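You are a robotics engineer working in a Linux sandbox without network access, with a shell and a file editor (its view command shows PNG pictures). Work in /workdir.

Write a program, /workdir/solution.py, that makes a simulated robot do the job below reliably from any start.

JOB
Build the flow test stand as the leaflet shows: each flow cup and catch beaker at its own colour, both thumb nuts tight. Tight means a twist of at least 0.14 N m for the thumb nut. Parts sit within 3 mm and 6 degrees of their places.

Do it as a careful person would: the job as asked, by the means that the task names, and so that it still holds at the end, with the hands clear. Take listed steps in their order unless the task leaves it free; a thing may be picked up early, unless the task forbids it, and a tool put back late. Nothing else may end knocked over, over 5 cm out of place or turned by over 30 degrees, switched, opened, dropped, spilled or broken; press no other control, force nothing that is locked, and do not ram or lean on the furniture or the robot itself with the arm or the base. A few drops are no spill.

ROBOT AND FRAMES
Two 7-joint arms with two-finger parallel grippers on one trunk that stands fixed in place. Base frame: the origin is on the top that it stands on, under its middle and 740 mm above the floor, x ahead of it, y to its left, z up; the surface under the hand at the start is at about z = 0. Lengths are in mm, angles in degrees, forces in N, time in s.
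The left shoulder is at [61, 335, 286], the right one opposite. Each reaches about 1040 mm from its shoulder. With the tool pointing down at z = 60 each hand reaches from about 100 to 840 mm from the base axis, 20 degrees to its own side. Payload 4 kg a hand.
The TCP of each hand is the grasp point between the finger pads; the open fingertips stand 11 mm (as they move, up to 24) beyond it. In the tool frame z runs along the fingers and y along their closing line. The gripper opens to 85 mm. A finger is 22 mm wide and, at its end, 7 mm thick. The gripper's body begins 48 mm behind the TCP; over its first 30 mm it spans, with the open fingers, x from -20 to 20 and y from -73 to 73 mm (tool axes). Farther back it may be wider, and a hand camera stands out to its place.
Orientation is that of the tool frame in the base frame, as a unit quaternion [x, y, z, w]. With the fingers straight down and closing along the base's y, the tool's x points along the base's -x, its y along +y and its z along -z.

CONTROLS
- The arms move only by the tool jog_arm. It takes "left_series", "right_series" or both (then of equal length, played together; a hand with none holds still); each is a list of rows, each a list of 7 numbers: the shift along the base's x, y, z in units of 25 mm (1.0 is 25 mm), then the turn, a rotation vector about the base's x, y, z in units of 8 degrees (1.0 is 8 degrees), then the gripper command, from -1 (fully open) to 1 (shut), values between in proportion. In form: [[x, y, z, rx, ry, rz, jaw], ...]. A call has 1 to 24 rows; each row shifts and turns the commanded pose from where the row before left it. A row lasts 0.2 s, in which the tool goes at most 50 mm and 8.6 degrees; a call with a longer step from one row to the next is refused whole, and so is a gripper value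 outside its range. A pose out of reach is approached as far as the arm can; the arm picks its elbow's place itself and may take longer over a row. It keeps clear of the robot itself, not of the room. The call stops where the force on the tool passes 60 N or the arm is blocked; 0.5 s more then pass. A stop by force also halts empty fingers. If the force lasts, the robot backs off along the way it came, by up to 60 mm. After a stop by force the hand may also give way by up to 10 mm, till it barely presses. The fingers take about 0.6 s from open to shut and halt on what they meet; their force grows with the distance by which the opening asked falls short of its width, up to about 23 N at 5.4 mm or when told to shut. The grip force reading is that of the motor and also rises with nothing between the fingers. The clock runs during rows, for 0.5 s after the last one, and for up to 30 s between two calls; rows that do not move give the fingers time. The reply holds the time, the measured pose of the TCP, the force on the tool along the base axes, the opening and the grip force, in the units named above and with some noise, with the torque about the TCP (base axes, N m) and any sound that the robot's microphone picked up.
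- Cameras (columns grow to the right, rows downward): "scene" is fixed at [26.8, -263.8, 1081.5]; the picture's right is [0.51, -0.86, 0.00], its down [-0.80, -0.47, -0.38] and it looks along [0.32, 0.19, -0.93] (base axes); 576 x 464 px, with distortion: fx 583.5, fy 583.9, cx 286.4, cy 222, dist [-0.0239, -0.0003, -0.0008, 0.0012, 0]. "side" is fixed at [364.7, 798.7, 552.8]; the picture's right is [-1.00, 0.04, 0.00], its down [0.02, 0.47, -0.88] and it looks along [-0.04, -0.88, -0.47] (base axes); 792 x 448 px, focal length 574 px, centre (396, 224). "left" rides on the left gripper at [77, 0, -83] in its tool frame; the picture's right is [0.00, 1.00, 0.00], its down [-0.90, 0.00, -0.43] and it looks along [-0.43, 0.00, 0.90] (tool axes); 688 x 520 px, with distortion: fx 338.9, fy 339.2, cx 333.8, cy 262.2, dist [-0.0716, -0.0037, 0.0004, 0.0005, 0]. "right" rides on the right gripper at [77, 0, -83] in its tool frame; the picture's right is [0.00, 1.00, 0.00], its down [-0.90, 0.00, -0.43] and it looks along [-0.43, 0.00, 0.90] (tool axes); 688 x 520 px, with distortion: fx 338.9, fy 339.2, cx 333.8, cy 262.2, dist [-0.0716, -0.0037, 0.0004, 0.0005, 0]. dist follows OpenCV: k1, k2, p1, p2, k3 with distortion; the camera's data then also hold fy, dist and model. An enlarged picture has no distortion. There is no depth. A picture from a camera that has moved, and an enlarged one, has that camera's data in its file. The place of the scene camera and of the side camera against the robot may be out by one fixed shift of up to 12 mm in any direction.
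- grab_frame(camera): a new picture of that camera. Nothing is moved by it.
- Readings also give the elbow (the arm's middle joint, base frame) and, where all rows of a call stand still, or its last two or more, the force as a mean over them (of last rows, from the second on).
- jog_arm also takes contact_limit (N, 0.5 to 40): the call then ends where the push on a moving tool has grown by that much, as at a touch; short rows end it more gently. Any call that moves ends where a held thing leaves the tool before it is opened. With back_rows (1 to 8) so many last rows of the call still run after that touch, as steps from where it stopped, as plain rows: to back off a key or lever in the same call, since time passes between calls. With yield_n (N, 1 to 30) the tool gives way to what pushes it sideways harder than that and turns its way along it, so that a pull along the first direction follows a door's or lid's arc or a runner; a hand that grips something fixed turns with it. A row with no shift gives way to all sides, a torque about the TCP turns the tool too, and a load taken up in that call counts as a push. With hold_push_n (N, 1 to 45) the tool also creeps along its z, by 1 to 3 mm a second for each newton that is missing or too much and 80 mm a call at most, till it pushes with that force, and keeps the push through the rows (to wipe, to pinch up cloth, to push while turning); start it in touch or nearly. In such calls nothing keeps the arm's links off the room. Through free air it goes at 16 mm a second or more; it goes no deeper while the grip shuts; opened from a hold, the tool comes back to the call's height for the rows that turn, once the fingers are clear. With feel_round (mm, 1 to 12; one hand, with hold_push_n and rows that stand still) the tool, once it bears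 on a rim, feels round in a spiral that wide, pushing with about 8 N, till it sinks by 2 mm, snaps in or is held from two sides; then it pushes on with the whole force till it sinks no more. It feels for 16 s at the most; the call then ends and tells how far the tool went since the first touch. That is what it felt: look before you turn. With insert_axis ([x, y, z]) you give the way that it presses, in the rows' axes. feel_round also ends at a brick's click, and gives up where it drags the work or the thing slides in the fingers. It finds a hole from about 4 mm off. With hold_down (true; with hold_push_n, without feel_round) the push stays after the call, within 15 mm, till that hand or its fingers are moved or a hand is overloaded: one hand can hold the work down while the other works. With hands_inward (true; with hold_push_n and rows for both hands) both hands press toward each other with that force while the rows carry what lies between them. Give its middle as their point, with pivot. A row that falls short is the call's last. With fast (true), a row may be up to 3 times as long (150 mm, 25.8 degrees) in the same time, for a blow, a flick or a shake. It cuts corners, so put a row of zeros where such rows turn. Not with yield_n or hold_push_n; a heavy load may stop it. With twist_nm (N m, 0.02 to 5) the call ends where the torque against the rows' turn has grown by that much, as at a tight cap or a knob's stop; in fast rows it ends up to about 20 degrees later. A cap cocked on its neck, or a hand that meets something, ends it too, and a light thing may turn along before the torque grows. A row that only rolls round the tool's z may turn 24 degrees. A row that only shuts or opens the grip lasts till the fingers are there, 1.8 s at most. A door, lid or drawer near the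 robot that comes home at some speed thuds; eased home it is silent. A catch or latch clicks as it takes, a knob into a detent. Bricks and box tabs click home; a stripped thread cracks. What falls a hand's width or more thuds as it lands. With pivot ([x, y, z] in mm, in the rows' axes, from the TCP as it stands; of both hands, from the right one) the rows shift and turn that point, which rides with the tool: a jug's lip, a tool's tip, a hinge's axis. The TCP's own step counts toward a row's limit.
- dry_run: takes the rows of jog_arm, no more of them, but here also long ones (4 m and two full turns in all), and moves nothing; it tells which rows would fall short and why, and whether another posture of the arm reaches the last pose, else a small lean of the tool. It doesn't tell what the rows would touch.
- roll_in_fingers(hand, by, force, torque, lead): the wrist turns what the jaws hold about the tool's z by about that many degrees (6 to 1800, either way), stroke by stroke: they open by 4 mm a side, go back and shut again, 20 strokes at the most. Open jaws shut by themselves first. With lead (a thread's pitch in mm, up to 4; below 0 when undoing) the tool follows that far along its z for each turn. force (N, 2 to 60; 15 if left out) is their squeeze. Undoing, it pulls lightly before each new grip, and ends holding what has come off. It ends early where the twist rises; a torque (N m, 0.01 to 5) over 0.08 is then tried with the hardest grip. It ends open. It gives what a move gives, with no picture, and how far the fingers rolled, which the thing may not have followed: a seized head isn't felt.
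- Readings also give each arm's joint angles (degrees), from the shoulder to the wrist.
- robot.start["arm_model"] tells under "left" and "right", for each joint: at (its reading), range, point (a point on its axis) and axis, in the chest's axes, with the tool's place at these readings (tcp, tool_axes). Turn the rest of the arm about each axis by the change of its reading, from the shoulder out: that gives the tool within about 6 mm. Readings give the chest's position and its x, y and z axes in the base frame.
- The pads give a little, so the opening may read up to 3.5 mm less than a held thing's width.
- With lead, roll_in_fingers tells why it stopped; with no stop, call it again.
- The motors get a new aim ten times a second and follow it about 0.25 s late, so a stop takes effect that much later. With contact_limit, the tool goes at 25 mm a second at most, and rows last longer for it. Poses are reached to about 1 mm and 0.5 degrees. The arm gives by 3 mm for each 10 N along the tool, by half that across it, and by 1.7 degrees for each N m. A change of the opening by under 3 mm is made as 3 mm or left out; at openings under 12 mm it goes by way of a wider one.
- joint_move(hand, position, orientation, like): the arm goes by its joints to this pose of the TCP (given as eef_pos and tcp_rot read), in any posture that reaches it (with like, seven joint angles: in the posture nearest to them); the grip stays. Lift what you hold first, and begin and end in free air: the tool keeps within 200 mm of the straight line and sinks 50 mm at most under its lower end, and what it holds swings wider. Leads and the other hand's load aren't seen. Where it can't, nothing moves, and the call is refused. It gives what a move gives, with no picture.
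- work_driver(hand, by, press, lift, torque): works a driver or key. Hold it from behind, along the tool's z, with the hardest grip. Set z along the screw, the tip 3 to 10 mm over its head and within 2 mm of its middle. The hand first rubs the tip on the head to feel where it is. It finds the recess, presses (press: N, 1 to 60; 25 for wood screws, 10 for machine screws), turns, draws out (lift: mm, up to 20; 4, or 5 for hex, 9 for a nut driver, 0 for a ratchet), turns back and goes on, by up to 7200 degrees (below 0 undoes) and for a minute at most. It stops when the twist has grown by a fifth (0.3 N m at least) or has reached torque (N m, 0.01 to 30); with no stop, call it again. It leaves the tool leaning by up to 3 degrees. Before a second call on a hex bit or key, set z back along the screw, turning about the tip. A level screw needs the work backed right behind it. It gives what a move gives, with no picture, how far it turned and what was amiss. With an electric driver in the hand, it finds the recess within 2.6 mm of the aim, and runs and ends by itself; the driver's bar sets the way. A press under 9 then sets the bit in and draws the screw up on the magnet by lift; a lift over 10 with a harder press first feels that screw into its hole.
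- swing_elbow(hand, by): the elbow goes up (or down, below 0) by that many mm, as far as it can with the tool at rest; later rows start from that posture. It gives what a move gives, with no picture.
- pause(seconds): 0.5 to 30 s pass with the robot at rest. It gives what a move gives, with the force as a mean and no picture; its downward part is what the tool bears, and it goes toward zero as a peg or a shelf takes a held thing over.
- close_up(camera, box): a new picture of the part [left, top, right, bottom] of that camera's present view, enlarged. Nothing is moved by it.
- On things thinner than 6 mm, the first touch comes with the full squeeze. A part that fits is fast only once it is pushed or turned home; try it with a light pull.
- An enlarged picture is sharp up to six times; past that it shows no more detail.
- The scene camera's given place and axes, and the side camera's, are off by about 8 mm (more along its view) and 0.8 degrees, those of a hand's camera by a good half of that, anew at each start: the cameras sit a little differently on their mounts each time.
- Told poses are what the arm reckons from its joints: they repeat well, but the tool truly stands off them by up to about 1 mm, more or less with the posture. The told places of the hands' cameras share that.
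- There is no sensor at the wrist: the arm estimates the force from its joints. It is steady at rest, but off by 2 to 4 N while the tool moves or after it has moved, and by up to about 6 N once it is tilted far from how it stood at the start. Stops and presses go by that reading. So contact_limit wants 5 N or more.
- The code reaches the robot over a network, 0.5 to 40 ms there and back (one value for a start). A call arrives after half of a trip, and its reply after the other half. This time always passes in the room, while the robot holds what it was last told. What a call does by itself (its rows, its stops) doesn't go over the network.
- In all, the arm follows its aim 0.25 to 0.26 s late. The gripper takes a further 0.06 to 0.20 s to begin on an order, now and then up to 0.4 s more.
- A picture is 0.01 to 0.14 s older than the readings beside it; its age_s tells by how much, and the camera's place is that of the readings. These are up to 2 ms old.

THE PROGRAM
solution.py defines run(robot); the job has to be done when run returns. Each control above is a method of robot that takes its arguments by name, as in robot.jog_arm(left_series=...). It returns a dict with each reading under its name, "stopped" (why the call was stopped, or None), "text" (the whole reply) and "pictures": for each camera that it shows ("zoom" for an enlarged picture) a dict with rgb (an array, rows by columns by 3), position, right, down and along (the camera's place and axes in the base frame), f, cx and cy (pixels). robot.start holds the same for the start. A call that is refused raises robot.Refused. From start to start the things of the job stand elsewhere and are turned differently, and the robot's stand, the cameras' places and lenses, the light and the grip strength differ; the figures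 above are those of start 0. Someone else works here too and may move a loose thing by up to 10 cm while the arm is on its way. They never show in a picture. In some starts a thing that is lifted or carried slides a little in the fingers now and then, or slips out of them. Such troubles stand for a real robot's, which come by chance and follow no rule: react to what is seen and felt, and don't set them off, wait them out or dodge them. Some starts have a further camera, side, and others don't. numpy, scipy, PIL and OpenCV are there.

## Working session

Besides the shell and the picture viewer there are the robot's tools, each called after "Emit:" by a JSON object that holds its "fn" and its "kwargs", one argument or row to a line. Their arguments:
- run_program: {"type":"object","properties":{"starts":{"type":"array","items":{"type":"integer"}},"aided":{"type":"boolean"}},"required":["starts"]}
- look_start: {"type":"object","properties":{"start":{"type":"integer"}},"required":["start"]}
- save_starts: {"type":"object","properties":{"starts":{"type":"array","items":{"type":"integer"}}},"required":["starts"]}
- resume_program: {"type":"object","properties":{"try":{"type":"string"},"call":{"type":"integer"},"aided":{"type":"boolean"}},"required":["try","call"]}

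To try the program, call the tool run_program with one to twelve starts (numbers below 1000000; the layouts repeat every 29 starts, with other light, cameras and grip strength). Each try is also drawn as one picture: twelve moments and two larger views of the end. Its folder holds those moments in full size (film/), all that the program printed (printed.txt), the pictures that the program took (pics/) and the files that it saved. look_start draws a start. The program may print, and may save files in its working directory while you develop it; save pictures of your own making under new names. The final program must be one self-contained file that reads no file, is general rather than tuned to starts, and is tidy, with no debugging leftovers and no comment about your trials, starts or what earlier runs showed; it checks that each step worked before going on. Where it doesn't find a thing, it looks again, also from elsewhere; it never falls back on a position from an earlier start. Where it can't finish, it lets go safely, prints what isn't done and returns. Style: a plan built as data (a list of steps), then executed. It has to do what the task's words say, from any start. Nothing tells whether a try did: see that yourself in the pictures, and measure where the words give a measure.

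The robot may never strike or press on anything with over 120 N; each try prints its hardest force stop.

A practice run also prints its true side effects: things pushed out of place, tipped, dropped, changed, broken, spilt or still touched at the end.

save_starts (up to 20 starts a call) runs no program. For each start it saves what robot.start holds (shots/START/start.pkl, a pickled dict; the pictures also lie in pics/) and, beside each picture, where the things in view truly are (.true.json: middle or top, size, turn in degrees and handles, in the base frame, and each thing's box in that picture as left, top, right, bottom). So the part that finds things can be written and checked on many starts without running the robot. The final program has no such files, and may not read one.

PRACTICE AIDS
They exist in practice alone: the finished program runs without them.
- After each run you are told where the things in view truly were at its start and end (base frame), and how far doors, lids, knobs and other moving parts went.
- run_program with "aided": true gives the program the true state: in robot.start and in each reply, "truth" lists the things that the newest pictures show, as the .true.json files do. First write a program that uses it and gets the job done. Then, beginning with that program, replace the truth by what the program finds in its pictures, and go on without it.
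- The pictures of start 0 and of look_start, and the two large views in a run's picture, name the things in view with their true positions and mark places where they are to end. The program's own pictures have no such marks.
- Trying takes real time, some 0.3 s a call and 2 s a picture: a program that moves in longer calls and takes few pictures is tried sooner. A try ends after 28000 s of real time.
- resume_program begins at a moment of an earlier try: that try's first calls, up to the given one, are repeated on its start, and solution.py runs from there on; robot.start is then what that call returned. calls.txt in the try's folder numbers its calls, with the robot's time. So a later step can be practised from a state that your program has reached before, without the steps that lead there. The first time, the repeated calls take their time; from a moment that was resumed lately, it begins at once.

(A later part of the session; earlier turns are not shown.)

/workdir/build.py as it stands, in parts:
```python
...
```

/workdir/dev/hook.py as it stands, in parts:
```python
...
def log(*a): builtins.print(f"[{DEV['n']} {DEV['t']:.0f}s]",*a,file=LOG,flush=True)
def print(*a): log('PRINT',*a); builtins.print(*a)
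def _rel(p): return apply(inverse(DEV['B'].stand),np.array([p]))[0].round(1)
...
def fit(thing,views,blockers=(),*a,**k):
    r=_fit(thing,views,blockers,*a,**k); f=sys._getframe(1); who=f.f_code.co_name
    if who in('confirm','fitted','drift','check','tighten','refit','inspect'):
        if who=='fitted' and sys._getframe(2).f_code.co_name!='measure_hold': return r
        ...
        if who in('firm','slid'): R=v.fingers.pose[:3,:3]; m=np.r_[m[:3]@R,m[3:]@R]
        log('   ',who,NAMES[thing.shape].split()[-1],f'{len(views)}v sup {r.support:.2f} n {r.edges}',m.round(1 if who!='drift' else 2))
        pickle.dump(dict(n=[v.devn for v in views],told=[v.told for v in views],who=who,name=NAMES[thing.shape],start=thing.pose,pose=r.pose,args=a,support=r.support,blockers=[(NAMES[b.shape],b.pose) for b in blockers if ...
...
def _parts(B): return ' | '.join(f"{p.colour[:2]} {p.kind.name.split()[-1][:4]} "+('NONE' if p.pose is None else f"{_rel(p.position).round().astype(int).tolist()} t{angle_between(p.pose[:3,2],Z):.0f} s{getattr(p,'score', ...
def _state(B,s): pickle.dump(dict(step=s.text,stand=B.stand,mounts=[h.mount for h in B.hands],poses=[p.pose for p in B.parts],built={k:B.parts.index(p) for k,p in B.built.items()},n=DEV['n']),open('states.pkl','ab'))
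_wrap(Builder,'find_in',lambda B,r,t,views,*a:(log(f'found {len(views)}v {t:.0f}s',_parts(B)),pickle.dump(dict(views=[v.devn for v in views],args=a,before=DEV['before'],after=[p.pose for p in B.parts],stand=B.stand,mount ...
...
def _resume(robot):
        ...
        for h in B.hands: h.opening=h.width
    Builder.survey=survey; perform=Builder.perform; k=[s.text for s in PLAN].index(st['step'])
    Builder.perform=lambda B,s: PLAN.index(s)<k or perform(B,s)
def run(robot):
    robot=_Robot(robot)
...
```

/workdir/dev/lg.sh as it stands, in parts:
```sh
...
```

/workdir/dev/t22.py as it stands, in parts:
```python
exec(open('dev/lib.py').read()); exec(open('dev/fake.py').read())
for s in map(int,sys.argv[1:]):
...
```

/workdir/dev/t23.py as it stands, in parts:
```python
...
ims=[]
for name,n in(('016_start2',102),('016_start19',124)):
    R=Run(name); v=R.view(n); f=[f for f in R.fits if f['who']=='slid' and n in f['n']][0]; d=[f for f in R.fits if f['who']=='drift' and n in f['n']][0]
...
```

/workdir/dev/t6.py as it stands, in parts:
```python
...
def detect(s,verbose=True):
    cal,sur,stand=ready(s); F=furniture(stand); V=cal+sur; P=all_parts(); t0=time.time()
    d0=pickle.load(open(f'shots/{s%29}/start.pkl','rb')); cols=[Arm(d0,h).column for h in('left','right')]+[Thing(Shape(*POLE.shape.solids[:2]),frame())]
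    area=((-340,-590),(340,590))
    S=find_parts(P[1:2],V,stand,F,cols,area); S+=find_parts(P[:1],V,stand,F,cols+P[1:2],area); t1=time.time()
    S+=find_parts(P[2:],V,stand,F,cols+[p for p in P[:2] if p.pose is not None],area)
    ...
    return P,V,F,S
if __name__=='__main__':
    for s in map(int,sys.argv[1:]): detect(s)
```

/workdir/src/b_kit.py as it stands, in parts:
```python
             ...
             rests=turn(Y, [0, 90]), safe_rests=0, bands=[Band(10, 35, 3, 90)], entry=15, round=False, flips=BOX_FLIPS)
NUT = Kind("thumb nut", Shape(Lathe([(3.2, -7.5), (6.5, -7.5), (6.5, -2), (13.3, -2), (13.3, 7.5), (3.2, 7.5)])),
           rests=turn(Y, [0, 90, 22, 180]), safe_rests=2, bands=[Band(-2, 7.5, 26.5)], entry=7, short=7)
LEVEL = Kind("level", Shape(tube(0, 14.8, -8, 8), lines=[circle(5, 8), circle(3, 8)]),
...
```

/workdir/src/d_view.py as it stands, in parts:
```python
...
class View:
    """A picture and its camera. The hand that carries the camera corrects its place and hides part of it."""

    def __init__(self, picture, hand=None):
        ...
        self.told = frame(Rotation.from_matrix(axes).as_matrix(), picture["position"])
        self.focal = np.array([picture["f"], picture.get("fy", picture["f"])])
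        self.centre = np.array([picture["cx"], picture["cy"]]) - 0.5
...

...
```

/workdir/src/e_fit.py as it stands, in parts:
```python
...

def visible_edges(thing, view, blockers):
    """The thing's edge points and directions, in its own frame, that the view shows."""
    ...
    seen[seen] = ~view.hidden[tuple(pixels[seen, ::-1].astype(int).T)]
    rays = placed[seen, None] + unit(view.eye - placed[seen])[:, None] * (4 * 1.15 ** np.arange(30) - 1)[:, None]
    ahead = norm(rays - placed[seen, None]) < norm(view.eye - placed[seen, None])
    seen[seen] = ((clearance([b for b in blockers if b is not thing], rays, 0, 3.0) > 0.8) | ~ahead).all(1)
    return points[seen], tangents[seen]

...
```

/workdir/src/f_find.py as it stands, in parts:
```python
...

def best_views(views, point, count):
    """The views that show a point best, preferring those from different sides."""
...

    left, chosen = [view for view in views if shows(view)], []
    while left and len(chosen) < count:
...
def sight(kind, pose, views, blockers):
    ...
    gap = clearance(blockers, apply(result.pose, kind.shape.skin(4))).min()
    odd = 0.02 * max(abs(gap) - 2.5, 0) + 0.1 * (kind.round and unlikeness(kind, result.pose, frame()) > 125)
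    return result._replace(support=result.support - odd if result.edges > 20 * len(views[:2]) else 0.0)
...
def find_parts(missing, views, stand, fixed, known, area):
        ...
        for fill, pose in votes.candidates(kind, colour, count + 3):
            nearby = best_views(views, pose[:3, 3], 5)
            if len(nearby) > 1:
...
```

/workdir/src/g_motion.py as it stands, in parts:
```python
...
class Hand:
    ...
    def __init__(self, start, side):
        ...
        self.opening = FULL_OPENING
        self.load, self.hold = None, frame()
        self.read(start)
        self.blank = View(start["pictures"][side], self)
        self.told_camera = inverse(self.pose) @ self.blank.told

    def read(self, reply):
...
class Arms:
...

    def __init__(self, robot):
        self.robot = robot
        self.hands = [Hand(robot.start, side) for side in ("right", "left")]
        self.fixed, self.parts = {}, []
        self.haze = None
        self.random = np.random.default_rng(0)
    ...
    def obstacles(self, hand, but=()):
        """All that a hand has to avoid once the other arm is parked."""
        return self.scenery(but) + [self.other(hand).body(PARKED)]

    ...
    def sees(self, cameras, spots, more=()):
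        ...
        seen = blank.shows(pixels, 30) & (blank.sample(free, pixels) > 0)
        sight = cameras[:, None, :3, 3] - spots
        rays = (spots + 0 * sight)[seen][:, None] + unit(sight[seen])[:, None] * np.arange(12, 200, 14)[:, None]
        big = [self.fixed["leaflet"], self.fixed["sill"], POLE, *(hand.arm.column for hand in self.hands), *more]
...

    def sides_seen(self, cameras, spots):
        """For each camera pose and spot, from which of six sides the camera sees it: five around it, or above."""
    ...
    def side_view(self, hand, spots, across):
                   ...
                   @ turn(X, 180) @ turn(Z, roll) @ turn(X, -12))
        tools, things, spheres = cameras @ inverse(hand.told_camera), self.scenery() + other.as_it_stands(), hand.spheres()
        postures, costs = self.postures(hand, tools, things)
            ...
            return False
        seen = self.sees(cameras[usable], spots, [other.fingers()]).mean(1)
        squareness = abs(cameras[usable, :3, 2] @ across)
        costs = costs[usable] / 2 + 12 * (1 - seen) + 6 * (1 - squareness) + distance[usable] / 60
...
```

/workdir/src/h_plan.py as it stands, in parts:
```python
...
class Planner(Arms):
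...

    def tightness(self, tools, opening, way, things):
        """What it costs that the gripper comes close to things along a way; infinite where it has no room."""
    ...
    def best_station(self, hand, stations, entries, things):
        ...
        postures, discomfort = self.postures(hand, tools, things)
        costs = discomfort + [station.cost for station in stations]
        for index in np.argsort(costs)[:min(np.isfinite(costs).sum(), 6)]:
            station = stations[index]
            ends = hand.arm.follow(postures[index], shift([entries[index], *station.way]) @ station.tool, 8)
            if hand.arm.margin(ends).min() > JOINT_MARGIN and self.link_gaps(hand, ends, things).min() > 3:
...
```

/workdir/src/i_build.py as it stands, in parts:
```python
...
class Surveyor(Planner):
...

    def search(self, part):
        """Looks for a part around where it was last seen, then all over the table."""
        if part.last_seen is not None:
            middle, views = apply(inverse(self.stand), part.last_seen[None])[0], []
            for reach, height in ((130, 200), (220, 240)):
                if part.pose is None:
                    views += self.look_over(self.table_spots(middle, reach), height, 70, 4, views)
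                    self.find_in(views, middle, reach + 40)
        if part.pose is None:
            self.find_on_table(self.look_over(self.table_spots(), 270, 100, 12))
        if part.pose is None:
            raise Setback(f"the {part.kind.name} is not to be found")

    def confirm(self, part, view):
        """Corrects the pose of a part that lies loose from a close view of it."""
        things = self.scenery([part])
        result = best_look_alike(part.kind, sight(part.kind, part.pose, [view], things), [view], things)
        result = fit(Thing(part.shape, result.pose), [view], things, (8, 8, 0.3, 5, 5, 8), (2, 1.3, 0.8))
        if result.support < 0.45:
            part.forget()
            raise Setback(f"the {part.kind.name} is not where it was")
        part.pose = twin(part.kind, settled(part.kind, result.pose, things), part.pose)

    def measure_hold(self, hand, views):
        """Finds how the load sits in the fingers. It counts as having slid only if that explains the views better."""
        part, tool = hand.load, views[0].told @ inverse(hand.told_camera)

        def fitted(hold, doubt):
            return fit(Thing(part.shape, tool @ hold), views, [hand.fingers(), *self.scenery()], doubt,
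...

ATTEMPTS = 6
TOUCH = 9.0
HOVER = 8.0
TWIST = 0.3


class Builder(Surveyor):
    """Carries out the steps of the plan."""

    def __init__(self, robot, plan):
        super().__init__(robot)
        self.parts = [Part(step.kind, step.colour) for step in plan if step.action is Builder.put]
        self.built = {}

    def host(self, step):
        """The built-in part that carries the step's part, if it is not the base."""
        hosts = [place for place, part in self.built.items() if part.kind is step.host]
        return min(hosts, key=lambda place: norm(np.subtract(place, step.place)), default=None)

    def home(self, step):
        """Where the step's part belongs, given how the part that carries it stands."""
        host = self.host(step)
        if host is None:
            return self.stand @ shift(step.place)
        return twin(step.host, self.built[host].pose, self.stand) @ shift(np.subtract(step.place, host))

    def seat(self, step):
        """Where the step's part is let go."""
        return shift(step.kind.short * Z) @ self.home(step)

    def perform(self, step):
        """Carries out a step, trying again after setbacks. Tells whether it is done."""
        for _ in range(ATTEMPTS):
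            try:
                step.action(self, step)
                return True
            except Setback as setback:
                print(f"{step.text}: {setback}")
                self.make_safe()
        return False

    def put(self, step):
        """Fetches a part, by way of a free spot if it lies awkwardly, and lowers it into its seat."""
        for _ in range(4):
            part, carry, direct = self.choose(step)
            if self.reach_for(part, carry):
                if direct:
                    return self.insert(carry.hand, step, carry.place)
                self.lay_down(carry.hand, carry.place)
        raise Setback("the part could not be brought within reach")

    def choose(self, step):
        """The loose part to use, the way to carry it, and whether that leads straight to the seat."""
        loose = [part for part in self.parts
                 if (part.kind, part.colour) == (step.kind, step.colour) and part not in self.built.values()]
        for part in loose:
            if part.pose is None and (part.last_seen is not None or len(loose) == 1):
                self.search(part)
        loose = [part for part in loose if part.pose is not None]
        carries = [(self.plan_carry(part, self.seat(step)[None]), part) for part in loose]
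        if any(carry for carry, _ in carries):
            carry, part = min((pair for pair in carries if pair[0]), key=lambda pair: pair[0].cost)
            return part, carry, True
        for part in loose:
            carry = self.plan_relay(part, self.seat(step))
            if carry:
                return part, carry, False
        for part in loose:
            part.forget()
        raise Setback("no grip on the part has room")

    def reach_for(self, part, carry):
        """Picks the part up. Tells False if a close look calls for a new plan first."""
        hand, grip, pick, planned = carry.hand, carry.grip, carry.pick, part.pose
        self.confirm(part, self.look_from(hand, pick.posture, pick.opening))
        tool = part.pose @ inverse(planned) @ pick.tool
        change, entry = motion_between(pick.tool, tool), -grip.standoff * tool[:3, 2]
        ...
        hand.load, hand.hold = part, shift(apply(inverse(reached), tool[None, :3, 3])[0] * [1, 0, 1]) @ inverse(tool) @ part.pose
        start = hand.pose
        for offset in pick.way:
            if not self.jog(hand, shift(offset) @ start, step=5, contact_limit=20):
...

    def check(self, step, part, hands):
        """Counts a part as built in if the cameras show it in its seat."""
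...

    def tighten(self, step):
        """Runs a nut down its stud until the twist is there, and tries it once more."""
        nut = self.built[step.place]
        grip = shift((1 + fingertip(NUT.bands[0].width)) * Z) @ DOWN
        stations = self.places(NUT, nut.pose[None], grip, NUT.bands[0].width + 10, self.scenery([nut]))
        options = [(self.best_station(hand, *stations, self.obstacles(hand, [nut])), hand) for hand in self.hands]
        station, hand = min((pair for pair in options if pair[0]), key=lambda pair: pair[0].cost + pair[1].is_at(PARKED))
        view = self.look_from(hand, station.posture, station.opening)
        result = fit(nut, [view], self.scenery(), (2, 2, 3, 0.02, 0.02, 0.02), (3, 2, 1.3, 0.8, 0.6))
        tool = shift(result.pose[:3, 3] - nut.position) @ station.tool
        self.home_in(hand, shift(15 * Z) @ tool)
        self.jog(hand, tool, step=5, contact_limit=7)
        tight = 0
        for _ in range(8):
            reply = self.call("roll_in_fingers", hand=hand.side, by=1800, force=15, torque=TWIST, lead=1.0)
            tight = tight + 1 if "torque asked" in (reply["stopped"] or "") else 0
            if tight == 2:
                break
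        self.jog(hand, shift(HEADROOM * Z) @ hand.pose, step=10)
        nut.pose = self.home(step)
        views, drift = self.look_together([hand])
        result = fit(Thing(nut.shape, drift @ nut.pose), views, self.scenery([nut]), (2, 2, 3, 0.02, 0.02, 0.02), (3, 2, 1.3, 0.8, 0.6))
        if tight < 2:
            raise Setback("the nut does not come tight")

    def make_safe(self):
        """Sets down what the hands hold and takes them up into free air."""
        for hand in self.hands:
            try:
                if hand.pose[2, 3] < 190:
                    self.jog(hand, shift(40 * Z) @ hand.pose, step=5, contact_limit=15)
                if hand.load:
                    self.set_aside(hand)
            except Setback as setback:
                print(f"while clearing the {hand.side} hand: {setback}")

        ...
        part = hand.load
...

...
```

```bash
cd /workdir && dev/lg.sh 016_start1 329 560 135 | grep -v -E 'firm|drift' | awk 'NR<=95'
```

```text
[330 625s] jog_arm STOP contact [1.0, 1.3, -1.2]
[330 625s] lowered 23.4 off [-0.21 0.84]
[332 625s] slid bridge 2v sup 0.89 n 532 [0. 0.2 -0.3 0.1 0. 0.]
[332 625s] gauge misfit 23.2 [-0.8 0.3 23. -0.1 0.1 0.2]
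[337 629s] slid bridge 2v sup 0.84 n 532 [0.3 -0.2 0.4 0.1 0. -0.]
[337 629s] gauge misfit 29.8 [0.1 0.2 29.6 -0.1 -0. 0.1]
[339 633s] jog_arm STOP contact [0.6, 0.1, -1.0]
[339 633s] lowered 11.9 off [-0.52 0.13]
[341 633s] slid bridge 2v sup 0.57 n 530 [-0.5 0.2 -1.6 0. 2.7 -0.4]
[341 633s] gauge misfit 24.4 [-0. -0.1 11.7 -4.6 -0.1 0.3]
[346 638s] slid bridge 2v sup 0.89 n 540 [-0. 0.1 2.6 0. -0.6 -0.1]
[346 638s] gauge misfit 29.0 [-0.4 -0.9 27.1 0.7 -0.2 0.2]
[350 641s] slid bridge 2v sup 0.86 n 526 [0.5 0.1 -0.7 0.1 0. -0.]
[350 641s] gauge misfit 30.6 [0.3 0.9 30.3 0.1 0.1 0.2]
[354 648s] jog_arm STOP contact [0.5, 0.6, -0.2]
[354 648s] lowered 1.2 off [-0.73 0.03]
[356 648s] slid bridge 2v sup 0.90 n 527 [-0.5 -0.1 0.9 -0.1 0.4 0.]
[356 648s] gauge misfit 1.8 [-1. -0.3 -0.2 -0.1 -0.1 0.2]
[361 653s] check bridge 2v sup 0.91 n 750 [0.5 0.5 0.8 -0.1 -0.7 0.]
[361 653s] ==== STEP left thumb nut onto its stud
[361 653s] plan 0.3s left direct cost 0.4 at [-21.5 -306.1 16.7] tilt 0 slant 0/0 w 26.5 open 48.5 way 1 to [0. 142. 157.2]
[373 680s] reached True 26.6
[376 685s] slid nut 1v sup 0.70 n 51 [0.4 0.4 -0.5 0. 1.2 0.]
[376 685s] refit leg 1v sup 0.97 n 82 [0.2 0.2 0. 0. 0. 0.]
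[376 685s] gauge misfit 53.2 [0.3 0.9 53.2 -0.1 -0.2 0.]
[378 687s] slid nut 1v sup 0.75 n 50 [-0.1 0.4 0.4 0. 2.1 0.]
[378 687s] refit leg 1v sup 0.95 n 68 [0. 0.1 -0. 0. -0. -0.]
[378 687s] gauge misfit 15.2 [-0.2 -0.2 15.1 0.2 0. 0.]
[380 690s] lowered 0.8 off [0.75 -0.75]
[381 690s] slid nut 1v sup 0.77 n 51 [0.1 0.5 0.1 0. 1.4 0.]
[381 690s] refit leg 1v sup 0.93 n 64 [-0.4 0.5 -0. 0. 0. -0.]
[381 690s] gauge misfit 2.2 [1.5 -1.2 1. 0.1 -0.1 0.]
[385 695s] check nut 1v sup 0.89 n 84 [-0.3 -0.9 0.3 0.5 -0.6 0.]
[385 695s] ==== STEP left thumb nut tight
[388 707s] tighten nut 1v sup 0.97 n 84 [-0.2 -0.9 1. 0. -0. 0.]
[391 773s] roll_in_fingers None 910.0 [298.4, 102.6, 161.3] 40.7 175.6 [-0.4, 1.1, -0.2]
[392 844s] roll_in_fingers None 900.0 [299.1, 101.7, 160.4] 40.7 175.5 [0.7, 0.3, -0.5]
[393 896s] roll_in_fingers the twist at the wrist rose to the torque asked for 450.0 [299.3, 102.4, 159.6] 40.3 67.5 [-0.5, 0.9, -0.3]
[394 907s] roll_in_fingers the twist at the wrist rose to the torque asked for 1.0 [298.6, 102.1, 159.8] 40.0 68.8 [1.2, 1.5, -0.7]
[396 908s] tighten nut 1v sup 0.95 n 83 [-0.1 -0.6 2.1 -0. -0. 0.]
[396 908s] ==== STEP right thumb nut onto its stud
[396 908s] plan 0.1s left direct cost 0.6 at [-100.2 -315.3 16.6] tilt 0 slant 0/0 w 26.5 open 48.5 way 1 to [0. -142. 157.2]
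[408 934s] jog_arm STOP the held thing left the tool [-0.3, 1.2, -0.3]
[408 934s] PRINT right thumb nut onto its stud: the thumb nut slipped out of the fingers
[427 981s] found 4v 0s br nut [-102, -313, 17] t0 s1.31
[427 981s] plan 0.7s left direct cost 0.9 at [-101.9 -313.3 16.8] tilt 0 slant 0/0 w 26.5 open 48.5 way 1 to [0. -142. 157.2]
[440 1006s] reached True 25.2
[441 1008s] joint_move STOP stopped (left hand): the held thing left the tool [0.2, 1.1, -1.0]
[441 1008s] SOUND ['heard: thud']
[441 1008s] PRINT right thumb nut onto its stud: the thumb nut slipped out of the fingers
[454 1031s] found 4v 0s br nut [-16, -188, 12] t0 s1.22
[454 1031s] plan 0.6s left direct cost 3.7 at [-16.3 -187.6 12.1] tilt 0 slant 15/15 w 26.5 open 48.5 way 1 to [-3.2 -136.5 161.7]
[462 1056s] reached True 24.8
[465 1065s] slid nut 1v sup 0.71 n 50 [-0.6 0.4 -1. 0. 0.1 0.]
[465 1065s] refit leg 1v sup 0.87 n 37 [-0. -0.6 0. -0. 0. 0.]
[465 1065s] gauge misfit 53.7 [-0.4 -0. 53.7 -0. -0. -0.]
[470 1070s] slid nut 1v sup 0.80 n 50 [0.4 0.6 -0.4 0. 0.1 0.]
[470 1070s] refit leg 1v sup 0.95 n 32 [0.1 -0.2 -0. -0. -0. 0.]
[470 1070s] gauge misfit 14.9 [-0.6 -0.1 14.8 -0.2 -0.2 -0.]
[475 1077s] jog_arm STOP contact [-0.7, 1.9, 2.1]
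[475 1077s] lowered 4.4 off [-0.58 0.04]
[476 1081s] jog_arm it sank and bears again, or is held from two sides None [296.3, -176.3, 150.4] 24.8 -8.3 [-0.8, 0.7, 0.9]
[477 1081s] slid nut 1v sup 0.86 n 50 [0.9 0.4 -1.1 0. -0.5 0.]
[477 1081s] refit leg 1v sup 0.85 n 50 [-0.2 0. -0. 0. 0. -0.]
[477 1081s] gauge misfit 9.4 [0.7 -1. -9.2 -0.2 0.2 -0.]
[483 1092s] side view True 0.1s [132. -253.6 239.5] [-32.5 57.1 -20.9 92.8 -19.6 92.2 110.4]
[485 1092s] slid nut 2v sup 0.67 n 124 [-0.9 0.2 0.8 0. -0.2 0.]
[485 1092s] refit leg 2v sup 0.83 n 148 [0.3 1.3 -0. -0. 0. -0.]
[485 1092s] gauge misfit 19.2 [-1.5 -0.7 19.1 0.1 0.2 -0.]
[488 1093s] slid nut 2v sup 0.67 n 121 [-0.5 0.2 0.4 0. -1.1 0.]
[488 1093s] refit leg 2v sup 0.81 n 146 [-0. 0.3 -0. -0. 0. -0.]
[488 1093s] gauge misfit 14.6 [0.1 -0.3 14.3 1.2 0.3 -0.]
[490 1097s] lowered 2.8 off [0.18 -0.82]
[491 1104s] jog_arm it sank and bears again, or is held from two sides None [294.2, -176.1, 150.0] 24.8 -10.0 [1.2, 2.3, 1.2]
[493 1104s] slid nut 2v sup 0.69 n 91 [0. 0.1 -0.4 -0. -0.6 -0.]
[493 1104s] refit leg 2v sup 0.79 n 161 [-0.3 -0. 0. -0. 0. -0.]
[493 1104s] gauge misfit 11.4 [-1.6 -1.8 -11. 0.5 -0.3 -0.]
[497 1107s] slid nut 2v sup 0.72 n 124 [0.2 -0.1 0.4 -0. 1.4 -0.]
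[497 1107s] refit leg 2v sup 0.84 n 132 [0.2 -0.1 -0. -0. 0. -0.]
[497 1107s] gauge misfit 15.3 [-0.1 0.2 14.9 -1.2 -0.7 0.]
[499 1111s] lowered 2.5 off [0.66 -1.74]
[500 1118s] jog_arm it sank and bears again, or is held from two sides None [294.4, -177.0, 149.9] 24.8 -10.3 [1.6, 1.2, -0.3]
[502 1118s] slid nut 2v sup 0.72 n 96 [-0.6 -0.1 0. -0. -1.3 -0.]
[502 1118s] refit leg 2v sup 0.81 n 166 [-0.2 -0.1 -0. -0. -0. 0.]
[502 1118s] gauge misfit 11.7 [-1.3 -2.2 -11.3 0.1 -0.7 0.]
[506 1121s] slid nut 2v sup 0.67 n 125 [-0.7 -0.3 0.2 -0. -0.7 -0.]
[506 1121s] refit leg 2v sup 0.82 n 146 [0.1 -0.1 -0. -0. 0. 0.]
[506 1121s] gauge misfit 14.6 [-1. 0.6 14.4 0.5 0.4 -0.]
[509 1126s] lowered 2.6 off [0.12 -0.78]
[510 1130s] jog_arm it sank and bears again, or is held from two sides None [294.4, -175.3, 150.0] 24.8 -10.2 [0.1, 1.1, 2.6]
[512 1130s] slid nut 2v sup 0.74 n 92 [0.4 0.2 -0.6 0. -1. 0.]
[512 1130s] refit leg 2v sup 0.78 n 156 [-0.2 0.6 0. -0. -0. -0.]
[512 1130s] gauge misfit 11.1 [-1.4 -1.5 -10.8 0.2 -0. -0.]
[516 1133s] slid nut 2v sup 0.68 n 124 [0.2 -0.1 -0.3 -0. -1.1 -0.]
[516 1133s] refit leg 2v sup 0.83 n 132 [0.2 -0.1 -0. -0. 0. -0.]
```

```bash
cd /workdir && python3 - <<'EOF'
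def sub(f,a,b,n=1):
    s=open(f).read(); assert s.count(a)>=1,(f,a); open(f,'w').write(s.replace(a,b) if n==0 else s.replace(a,b,n))
def between(f,a,b,new):
    s=open(f).read(); i=s.index(a); j=s.index(b,i); open(f,'w').write(s[:i]+new+s[j:])
d='src/d_view.py'
sub(d,'''        self.focal =''','''        if hand:
            self.told = frame((self.told @ inverse(hand.told_camera))[:3, :3], hand.pose[:3, 3]) @ hand.told_camera
        self.focal =''')
sub(d,'"""A picture and its camera. The hand that carries the camera corrects its place and hides part of it."""','"""A picture and its camera. The hand that carries the camera tells its place best, and hides part of it."""')
sub('src/g_motion.py','''        self.blank = View(start["pictures"][side], self)
        self.told_camera = inverse(self.pose) @ self.blank.told
''','''        self.told_camera = inverse(self.pose) @ View(start["pictures"][side]).told
        self.blank = View(start["pictures"][side], self)
''')
e='src/e_fit.py'
between(e,"    rays = placed[seen, None]","    return points[seen]","""    seen[seen] = in_sight(view.eye, placed[seen], [blocker for blocker in blockers if blocker is not thing])
""")
sub(e,"def visible_edges",'''def in_sight(eyes, points, things, margin=0.8, skip=3.0):
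    """Whether the line from each point to its eye is free of the things, beyond its first few mm."""
    directions, lengths = unit(eyes - points), np.minimum(norm(eyes - points) - 15, 240)
    gone, free = np.full(len(points), skip), np.ones(len(points), bool)
    for _ in range(30):
        going = np.flatnonzero(free & (gone < lengths))
        if not len(going):
            break
        gaps = clearance(things, points[going] + gone[going, None] * directions[going], 0, 25.0)
        free[going], gone[going] = gaps > margin, gone[going] + gaps + 2.5
    return free


def visible_edges''')
g='src/g_motion.py'
between(g,"        sight = cameras[:, None, :3, 3] - spots\n        rays","    def sides_seen","""        eyes, spots = np.broadcast_arrays(cameras[:, None, :3, 3], spots)
        big = [self.fixed["leaflet"], self.fixed["sill"], POLE, *(hand.arm.column for hand in self.hands), *more]
        seen[seen] = in_sight(eyes[seen], spots[seen], big, 5, 12.0)
        return seen

""")
sub(g,"        seen = self.sees(cameras[usable], spots, [other.fingers()]).mean(1)\n",
"""        marks = apply(self.stand, grid((SQUARE_X, 0), list(STATIONS.values()), [BASE_TOP]))
        held = [other.fingers(), *([other.load] if other.load else [])]
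        seen = 0.7 * self.sees(cameras[usable], spots, held[:1]).mean(1) + 0.3 * self.sees(cameras[usable], marks, held).mean(1)
""")
EOF
cat > dev/t27.py <<'EOF'
exec(open('dev/rv.py').read())
R=Run('016_start1'); f=[f for f in R.finds if max(f['views'])==454][0]; vs=[R.view(n) for n in f['views']]
i=[k for k in range(len(f['before'])) if f['before'][k] is None][0]; T=f['after'][i]; fx=list(furniture(R.stand).values())
up=sight(NUT,T,vs,fx); inv=sight(NUT,shift((0,0,4))@T@turn(X,180),vs,fx); print(up.support,up.pose[:3,3],inv.support,inv.pose[:3,3])
ims=[crop(v,[Thing(NUT.shape,p.pose)],T[:3,3],25,240) for p in(up,inv) for v in vs]+[crop(v,[],T[:3,3],25,240) for v in vs]
sheet(ims,4)
EOF
python3 dev/t27.py
```

```text
0.6803978375004089 [ 282.04 -226.17   11.95] 0.5739326702685846 [ 282.13 -226.27   17.12]
```

View /workdir/m0.png

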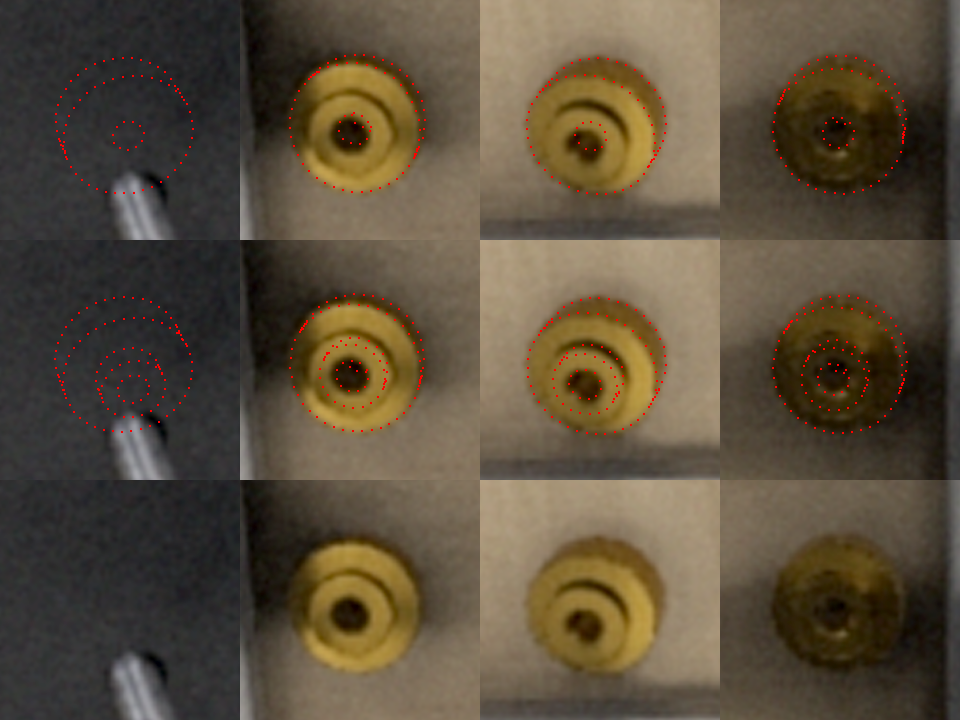

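```bash
cd /workdir && cat > dev/t27.py <<'EOF'
exec(open('dev/dims.py').read()); exec(open('dev/rv.py').read())
R=Run('016_start1'); f=[f for f in R.finds if max(f['views'])==454][0]; vs=[R.view(n) for n in f['views']][1:]
i=[k for k in range(len(f['before'])) if f['before'][k] is None][0]; T=f['after'][i]; fx=list(furniture(R.stand).values())
def make(r,c,z,h): return Shape(Lathe([(h,-7.5),(c,-7.5),(c,z),(r,z),(r,7.5),(h,7.5)]))
x=(13,7.5,-2,3.2); P=shift((0,0,4.5))@T@turn(X,180)
for _ in range(2):
    P=fit(Thing(make(*x),P),vs,fx,(3,3,.3,.1,.1,.1),(2,1.3,.8)).pose
    x,m=tune(make,x,[(P,vs,fx)],(1,.5,.25),(1.5,1,.8)); print(x,m,P[:3,3])
EOF
python3 dev/t27.py
cat > dev/t28.py <<'EOF'
exec(open('dev/rv.py').read()); exec(open('dev/fake.py').read())
def builder(name,call):
    R=Run(name); st=[s for s in R.states if s['n']==call][0]; B=Builder(Fake(int(name.split('start')[1])%29),PLAN); B.fixed=furniture(st['stand'])
    for p,T in zip(B.parts,st['poses']): p.pose=T
    B.built={k:B.parts[i] for k,i in st['built'].items()}
    for h in B.hands: B.robot.put(h.side,PARKED)
    for h in B.hands: h.read(B.robot.state)
    return B,[s for s in PLAN if s.text==st['step']][0],R
if __name__=='__main__' and len(sys.argv)<2:
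    B,step,R=builder('016_start19',152); part,c,_=B.choose(step); h=c.hand; print(h.side,c.pick.posture,c.pick.tool[:3,3])
    things=B.scenery()+B.other(h).as_it_stands()
    for t in things:
        g=B.gaps(h,c.pick.posture[None],[t])[0]
        if g<17: print(g,[k for k,v in B.fixed.items() if v is t],getattr(getattr(t,'kind',0),'name',''),t is POLE)
    h.posture=c.place.posture
    for k in range(4): t=time.time(); r=B.route(h,c.pick.posture); print(r,time.time()-t)
EOF
python3 dev/t28.py
```

```text
[13.25  7.75 -2.75  3.7 ] 0.61 [ 282.24 -226.15   16.57]
[13.25  7.75 -2.75  3.7 ] 0.62 [ 282.22 -226.07   16.55]
left [ 134.4    61.54   46.53   85.79    2.21   57.12 -107.62] [ 135.01 -169.19   27.43]
None 0.8078477382659912
None 0.8734676837921143
None 0.8414266109466553
None 0.8120565414428711
```

```bash
cd /workdir && cat > dev/ed.py <<'EOF'
def sub(f,a,b,n=1):
    s=open(f).read(); assert s.count(a)>=1,(f,a); open(f,'w').write(s.replace(a,b) if n==0 else s.replace(a,b,n))
def between(f,a,b,new):
    s=open(f).read(); i=s.index(a); j=s.index(b,i) if b else len(s); open(f,'w').write(s[:i]+new+s[j:])
A,B,C,D,E,F,G,H,I=sorted(__import__('glob').glob('/workdir/src/[a-i]_*.py')); HOOK='/workdir/dev/hook.py'
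EOF
python3 - <<'EOF'
exec(open('dev/ed.py').read())
sub(B,"[(3.2, -7.5), (6.5, -7.5), (6.5, -2), (13.3, -2), (13.3, 7.5), (3.2, 7.5)]","[(3.5, -7.5), (7.7, -7.5), (7.7, -2.6), (13.2, -2.6), (13.2, 7.5), (3.5, 7.5)]")
sub(B,"Band(-2, 7.5, 26.5)","Band(-2.5, 7.5, 26.5)")
sub(C,"             frame())\n","             frame())\nBEHIND_POLE = Thing(Shape(Box((-900, 0), (-5, 5), (0, 1100))), frame())\n")
sub(G,"        return self.scenery(but) + [self.other(hand).body(PARKED)]","        return self.scenery(but) + [self.other(hand).body(PARKED), BEHIND_POLE]")
sub(G,"self.scenery() + other.as_it_stands(), hand.spheres()","self.scenery() + other.as_it_stands() + [BEHIND_POLE], hand.spheres()")
sub(G,"        self.load, self.hold = None, frame()\n","        self.load, self.hold, self.origin = None, frame(), None\n")
# detector
sub(F,"odd = 0.02 * max(abs(gap) - 2.5, 0) + 0.1 * (","odd = 0.04 * np.clip(abs(gap) - 2, 0, 8) + 0.05 * (")
between(F,"def best_views","    left, chosen",'''def best_views(views, point, count, blockers):
    """The views that show a point best, preferring those from different sides."""
    def shows(view):
        pixel = view.project(point[None])[0]
        return (view.shows(pixel, 15) and not view.hidden[int(pixel[1]), int(pixel[0])]
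                and in_sight(view.eye, point[None], blockers, skip=25.0)[0])

''')
sub(F,"best_views(views, pose[:3, 3], 5)","best_views(views, pose[:3, 3], 5, [fixed[\"leaflet\"], *known])")
# planner: shunned stations
sub(H,'''    def tightness(self''','''    def __init__(self, robot):
        super().__init__(robot)
        self.shunned = []

    def tightness(self''')
sub(H,"        costs = discomfort + [station.cost for station in stations]\n","""        costs = discomfort + [station.cost for station in stations]
        for tool in (tool for owner, tool in self.shunned if owner is hand):
            costs += 2.5 * np.exp(-(norm((tools - tool)[:, :3, 3]) / 25) ** 2 - np.square(tools - tool)[:, :3, :3].sum((1, 2)))
""")
between(I,"    def search(self","    def measure_hold",'''    def search(self, part):
        """Looks for a part around where it was last seen, then all over the table."""
        if part.last_seen is not None:
            middle, views = apply(inverse(self.stand), part.last_seen[None])[0], []
            for reach, height in ((130, 200), (220, 240)):
                if part.pose is None:
                    views += self.look_over(self.table_spots(middle, reach), height, 70, 4, views)
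                    self.find_in(views, middle, reach + 40)
        if part.pose is None:
            self.find_on_table(self.look_over(self.table_spots(), 270, 100, 12))
        part.last_seen = None

    def confirm(self, part, view):
        """Corrects the pose of a part that lies loose from a close view of it."""
        things = self.scenery([part])
        result = best_look_alike(part.kind, sight(part.kind, part.pose, [view], things), [view], things)
        result = fit(Thing(part.shape, result.pose), [view], things, (8, 8, 0.3, 5, 5, 8), (2, 1.3, 0.8))
        if result.support < 0.45:
            part.forget()
            raise Setback(f"the {part.kind.name} is not where it was")
        part.pose = twin(part.kind, settled(part.kind, result.pose, things), part.pose)

    def is_gone(self, part, view):
        """Whether the view shows the place of a part well, and the part is not there."""
        result = fit(part, [view], self.scenery(), (2, 2, 0.3, 3, 3, 3), (3, 2, 1.3))
        return result.edges > 60 and result.support < 0.3

''')
between(I,"class Builder","    def host(",'''class Builder(Surveyor):
    """Carries out the steps of a plan."""

    def __init__(self, robot, plan):
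        super().__init__(robot)
        self.plan, self.done = plan, set()
        self.parts = [Part(step.kind, step.colour) for step in plan if step.action is Builder.put]
        self.built = {}

    def left_to_do(self):
        return [step for step in self.plan if step not in self.done]

    def loose(self):
        return [part for part in self.parts if part not in self.built.values()]

    def undo(self, place):
        """Counts the part at a place as loose again."""
        self.done -= {step for step in self.plan if step.place == place}
        del self.built[place]

    def work(self):
        """Does the first step that is left, again and again, until none is left or one keeps failing."""
        setbacks = Counter()
        while self.left_to_do() and max(setbacks.values(), default=0) < ATTEMPTS:
            step = self.left_to_do()[0]
            setbacks[step] += not self.perform(step)

''')
between(I,"    def perform(","    def reach_for",'''    def perform(self, step):
        """Tries a step. Tells whether it worked."""
        try:
            step.action(self, step)
        except Setback as setback:
            print(f"{step.text}: {setback}")
            self.make_safe()
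            return False
        self.done.add(step)
        return True

    def put(self, step):
        """Fetches a part, by way of a free spot if it lies awkwardly, and lowers it into its seat."""
        for _ in range(5):
            part, carry, direct = self.choose(step)
            try:
                if self.reach_for(part, carry):
                    if direct:
                        return self.insert(carry.hand, step, carry.place)
                    self.lay_down(carry.hand, carry.place)
            except Setback:
                self.shunned += [(carry.hand, carry.pick.tool), (carry.hand, carry.place.tool)]
                raise
        raise Setback("the part could not be brought within reach")

    def choose(self, step):
        """The loose part to use, the way to carry it, and whether that leads straight to the seat."""
        suitable = [part for part in self.loose() if (part.kind, part.colour) == (step.kind, step.colour)]
        for part in self.loose():
            if part.pose is None and (part.last_seen is not None or all(other.pose is None for other in suitable)):
                self.search(part)
        suitable = [part for part in suitable if part.pose is not None]
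        if not suitable:
            raise Setback("the part is not to be found")
        carries = [(self.plan_carry(part, self.seat(step)[None]), part) for part in suitable]
        if any(carry for carry, _ in carries):
            carry, part = min((pair for pair in carries if pair[0]), key=lambda pair: pair[0].cost)
            return part, carry, True
        for part in suitable:
            carry = self.plan_relay(part, self.seat(step))
            if carry:
                return part, carry, False
        for part in suitable:
            part.forget()
        raise Setback("no grip on the part has room")

''')
sub(I,"""        self.confirm(part, self.look_from(hand, pick.posture, pick.opening))
""","""        view = self.look_from(hand, pick.posture, pick.opening)
        self.confirm(part, view)
        for other in self.loose():
            if other.pose is not None and norm(other.position - part.position) < 150 and self.is_gone(other, view):
                other.forget()
                return False
""")
sub(I,"        start = hand.pose\n","        start, hand.origin = hand.pose, pick._replace(tool=hand.pose, posture=hand.arm.follow(hand.posture, shift(pick.way[-1]) @ tool, 8))\n")
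between(I,"    def tighten(","Step = namedtuple",'''    def tighten(self, step):
        """Runs a nut down its stud until the twist is there, tries it once more, and looks whether it is down."""
        nut = self.built[step.place]
        grip = shift((1 + fingertip(NUT.bands[0].width)) * Z) @ DOWN
        stations = self.places(NUT, nut.pose[None], grip, NUT.bands[0].width + 10, self.scenery([nut]))
        options = [(self.best_station(hand, *stations, self.obstacles(hand, [nut])), hand) for hand in self.hands]
        if not any(station for station, _ in options):
            raise Setback("there is no room to turn the nut")
        station, hand = min((pair for pair in options if pair[0]), key=lambda pair: pair[0].cost + pair[1].is_at(PARKED))
        self.look_from(hand, station.posture, station.opening)
        tool = shift(self.find_nut(hand, step) - nut.position) @ station.tool
        self.home_in(hand, shift(15 * Z) @ tool)
        self.jog(hand, tool, step=5, contact_limit=7)
        tight = 0
        for _ in range(7):
            reply = self.call("roll_in_fingers", hand=hand.side, by=1800, force=15, torque=TWIST, lead=PITCH)
            tight = tight + 1 if "torque asked" in (reply["stopped"] or "") else 0
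            if tight == 2 or hand.pose[2, 3] < tool[2, 3] - NUT.short - 6:
                break
        self.jog(hand, shift(HEADROOM * Z) @ hand.pose, step=10, rest=2)
        nut.pose = self.home(step)
        high = self.find_nut(hand, step)[2] - nut.position[2]
        if tight < 2 or high > 4:
            nut.pose = shift(high * Z) @ nut.pose
            raise Setback("the nut does not come down tight")

    def find_nut(self, hand, step):
        """Where the nut sits on its stud, in the reckoning of the arm that looks."""
        nut, (views, drift) = self.built[step.place], self.look_together([hand])
        result = max((fit(Thing(nut.shape, drift @ shift(height * Z) @ self.home(step)), views, self.scenery([nut]),
                          (1, 1, 2, 0.02, 0.02, 0.02), (2, 1.3, 0.8, 0.6)) for height in (0, 4, 8)), key=lambda result: result.support)
        if result.support < 0.5:
            self.undo(step.place)
            nut.forget()
            raise Setback("the nut is not on its stud")
        return result.pose[:3, 3]

    def inspect(self, step):
        """Looks at the built parts from several sides. A part that no view shows in its place has to be put in again."""
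        doubtful = dict(self.built)
        for hand, heading in zip(self.hands * 2, (-35, 35, 10, -10)):
            spots = np.vstack([apply(part.pose, part.shape.bounds.corners) for part in doubtful.values()])
            self.travel(self.other(hand), PARKED)
            if self.side_view(hand, spots, (self.stand @ turn(Z, heading))[:3, 0]):
                views, drift = self.look_together([hand])
                doubtful = {place: part for place, part in doubtful.items() if not self.sits_at(part, part.pose, views, drift)}
            if not doubtful:
                return
        for place, part in doubtful.items():
            self.undo(place)
        raise Setback("out of place: " + ", ".join(part.kind.name for part in doubtful.values()))

    def make_safe(self):
        """Takes the hands up into free air and sets down what they hold."""
        for hand in self.hands:
            try:
                if hand.pose[2, 3] < 190:
                    self.jog(hand, shift(40 * Z) @ hand.pose, step=5, contact_limit=15)
                if hand.load:
                    self.set_aside(hand)
            except Setback as setback:
                print(f"while clearing the {hand.side} hand: {setback}")

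    def set_aside(self, hand):
        """Sets the load down on a free spot or, where it would not be safe there, where it came from."""
        part = hand.load
        for spot, rest in product(islice(self.free_spots(part, part.position), 6), range(part.kind.safe_rests)):
            stops = shift(spot) @ turn(Z, np.arange(0, 360, 45)) @ set_down(part.kind, rest)
            stations = self.places(part.kind, stops, inverse(hand.hold), hand.width + 2, self.scenery())
            place = self.best_station(hand, *stations, self.obstacles(hand))
            if place:
                return self.lay_down(hand, place)
        self.lay_down(hand, hand.origin)


''')
between(I,"    def check(self","    def tighten(",'''    def sits_at(self, part, home, views, drift):
        """Whether the views show the part at this pose."""
        others = [Thing(thing.shape, drift @ thing.pose) for thing in self.scenery([part])]
        result = fit(Thing(part.shape, drift @ home), views, others, (2, 2, 2, 3, 3, 3), (3, 2, 1.3, 0.8, 0.6))
        return result.support > 0.45 and misfit(Part(part.kind, part.colour, result.pose), drift @ home) < 4

    def check(self, step, part, hands):
        """Counts a part as built in if the cameras show it in its seat, if need be at a second look from the side."""
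        part.pose = twin(part.kind, self.seat(step) if part.kind is NUT else self.home(step), part.pose)
        if not self.sits_at(part, part.pose, *self.look_together(hands)):
            self.travel(self.other(hands[0]), PARKED)
            self.side_view(hands[0], apply(part.pose, part.shape.bounds.corners), self.stand[:3, 0])
            views, drift = self.look_together(hands[:1])
            if not self.sits_at(part, part.pose, views, drift):
                self.confirm(part, views[0])
                raise Setback("the part does not sit in its place")
        self.built[step.place] = part

''')
sub(I,"TWIST = 0.3\n","TWIST, PITCH = 0.3, 1.0\n"); sub(I,"ATTEMPTS = 6","ATTEMPTS = 8")
sub(I,'"text action kind colour place host", defaults=[None])','"text action kind colour place host", defaults=[None] * 4)')
between(I,"]\n\n\ndef run",None,'''    Step("last look at the whole stand", Builder.inspect),
]


def run(robot):
    builder = Builder(robot, PLAN)
    try:
        builder.survey()
        builder.work()
        for hand in builder.hands:
            builder.travel(hand, PARKED)
    except Setback as setback:
        print(setback)
    left = builder.left_to_do()
    print("Not done: " + "; ".join(step.text for step in left) if left else "The stand is built.")
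''')
sub(HOOK,"('confirm','fitted','drift','check','tighten','refit','inspect')","('confirm','fitted','drift','sits_at','refit','is_gone') or(who=='<genexpr>' and thing.shape is NUT.shape and len(a)==2 and a[0][0]==1)")
sub(HOOK,"        log('   ',who,","        if who=='is_gone' and(r.support>.45 or r.edges<=60): return r\n        log('   ',who,")
sub(HOOK,"    Builder.survey=survey; perform=Builder.perform; k=[s.text for s in PLAN].index(st['step'])\n    Builder.perform=lambda B,s: PLAN.index(s)<k or perform(B,s)\n","        B.done={s for s in PLAN if s.text in st['done']}\n        for p,T in zip(B.parts,st['last']): p.last_seen=T\n    Builder.survey=survey\n")
sub(HOOK,"dict(step=s.text,","dict(step=s.text,done=[x.text for x in B.done],last=[p.last_seen for p in B.parts],")
sub(HOOK,"def print(*a): log('PRINT',*a); builtins.print(*a)","def print(*a): log('PRINT',*a); builtins.print(str(a[0])[:110])")
EOF
python3 build.py dev/hook.py; python3 dev/t22.py 1 | grep -E 'plate|bridge'; cat dev/t6.py | cut -c1-260
```

```text
1 right ruled plate True 0.1 [217. 145. 195.] [  1.  51.   0.  94. -47.  83.  68.]
1 right bridge True 0.1 [223.  81. 344.] [ 27.  40.   0.  55. -26. 108. -50.]
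1 left ruled plate True 0.1 [ 257. -178.  226.] [ -4.  43.   0.  84. -35.  92.  15.]
1 left bridge True 1.4 [-223.  -81.  344.] [104. -14.   0. 126.  37.  68.  82.]
exec(open('dev/lib.py').read())
def all_parts():
    return [Part(PLATE,'grey'),Part(BRIDGE,'grey')]+[Part(k,c) for k in(BEAKER,CUP) for c in STATIONS]+[Part(LEG,'grey') for _ in range(2)]+[Part(NUT,'brass') for _ in range(2)]+[Part(PLUNGER,'grey') for _ in range(4)]+[Part(TIMER,'red'),Part(LEVEL,'lime')]
SHORT={'catch beaker':'beaker','flow cup':'cup','ruled plate':'plate'}
def detect(s,verbose=True):
    cal,sur,stand=ready(s); F=furniture(stand); V=cal+sur; P=all_parts(); t0=time.time()
    d0=pickle.load(open(f'shots/{s%29}/start.pkl','rb')); cols=[Arm(d0,h).column for h in('left','right')]+[Thing(Shape(*POLE.shape.solids[:2]),frame())]
    area=((-340,-590),(340,590))
    S=find_parts(P[1:2],V,stand,F,cols,area); S+=find_parts(P[:1],V,stand,F,cols+P[1:2],area); t1=time.time()
    S+=find_parts(P[2:],V,stand,F,cols+[p for p in P[:2] if p.pose is not None],area)
    line=[]
    for p in P:
        n=SHORT.get(p.kind.name,p.kind.name)
        if p.pose is None: line.append(f'MISSING {p.colour} {n}'); continue
        sc=p.score
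        tt=[t for t in truth(s) if KIND[t['name']]==n]; e=''
        tilt=angle_between(p.pose[:3,2],Z)
        if tt:
            t=min(tt,key=lambda t:norm(t['centre']-p.position)); err=norm(t['centre']-p.position); e=f" e{err:.0f}/{abs(tilt-t['tilt']):.0f}"+('!!!' if err>4 or abs(tilt-t['tilt'])>5 else '')
        else: e=f' z{p.position[2]:.0f} t{tilt:.0f}'
        if sc<.85 or '!' in e or (not tt and tilt>1): line.append(f"{n[:3]} {sc:.2f}{e}")
    if verbose: print(s,f'{t1-t0:.0f}+{time.time()-t1:.0f}s',' | '.join(line),flush=True)
    pickle.dump([p.pose for p in P],open(f'dev/det{s}.pkl','wb'))
    return P,V,F,S
if __name__=='__main__':
    for s in map(int,sys.argv[1:]): detect(s)
```

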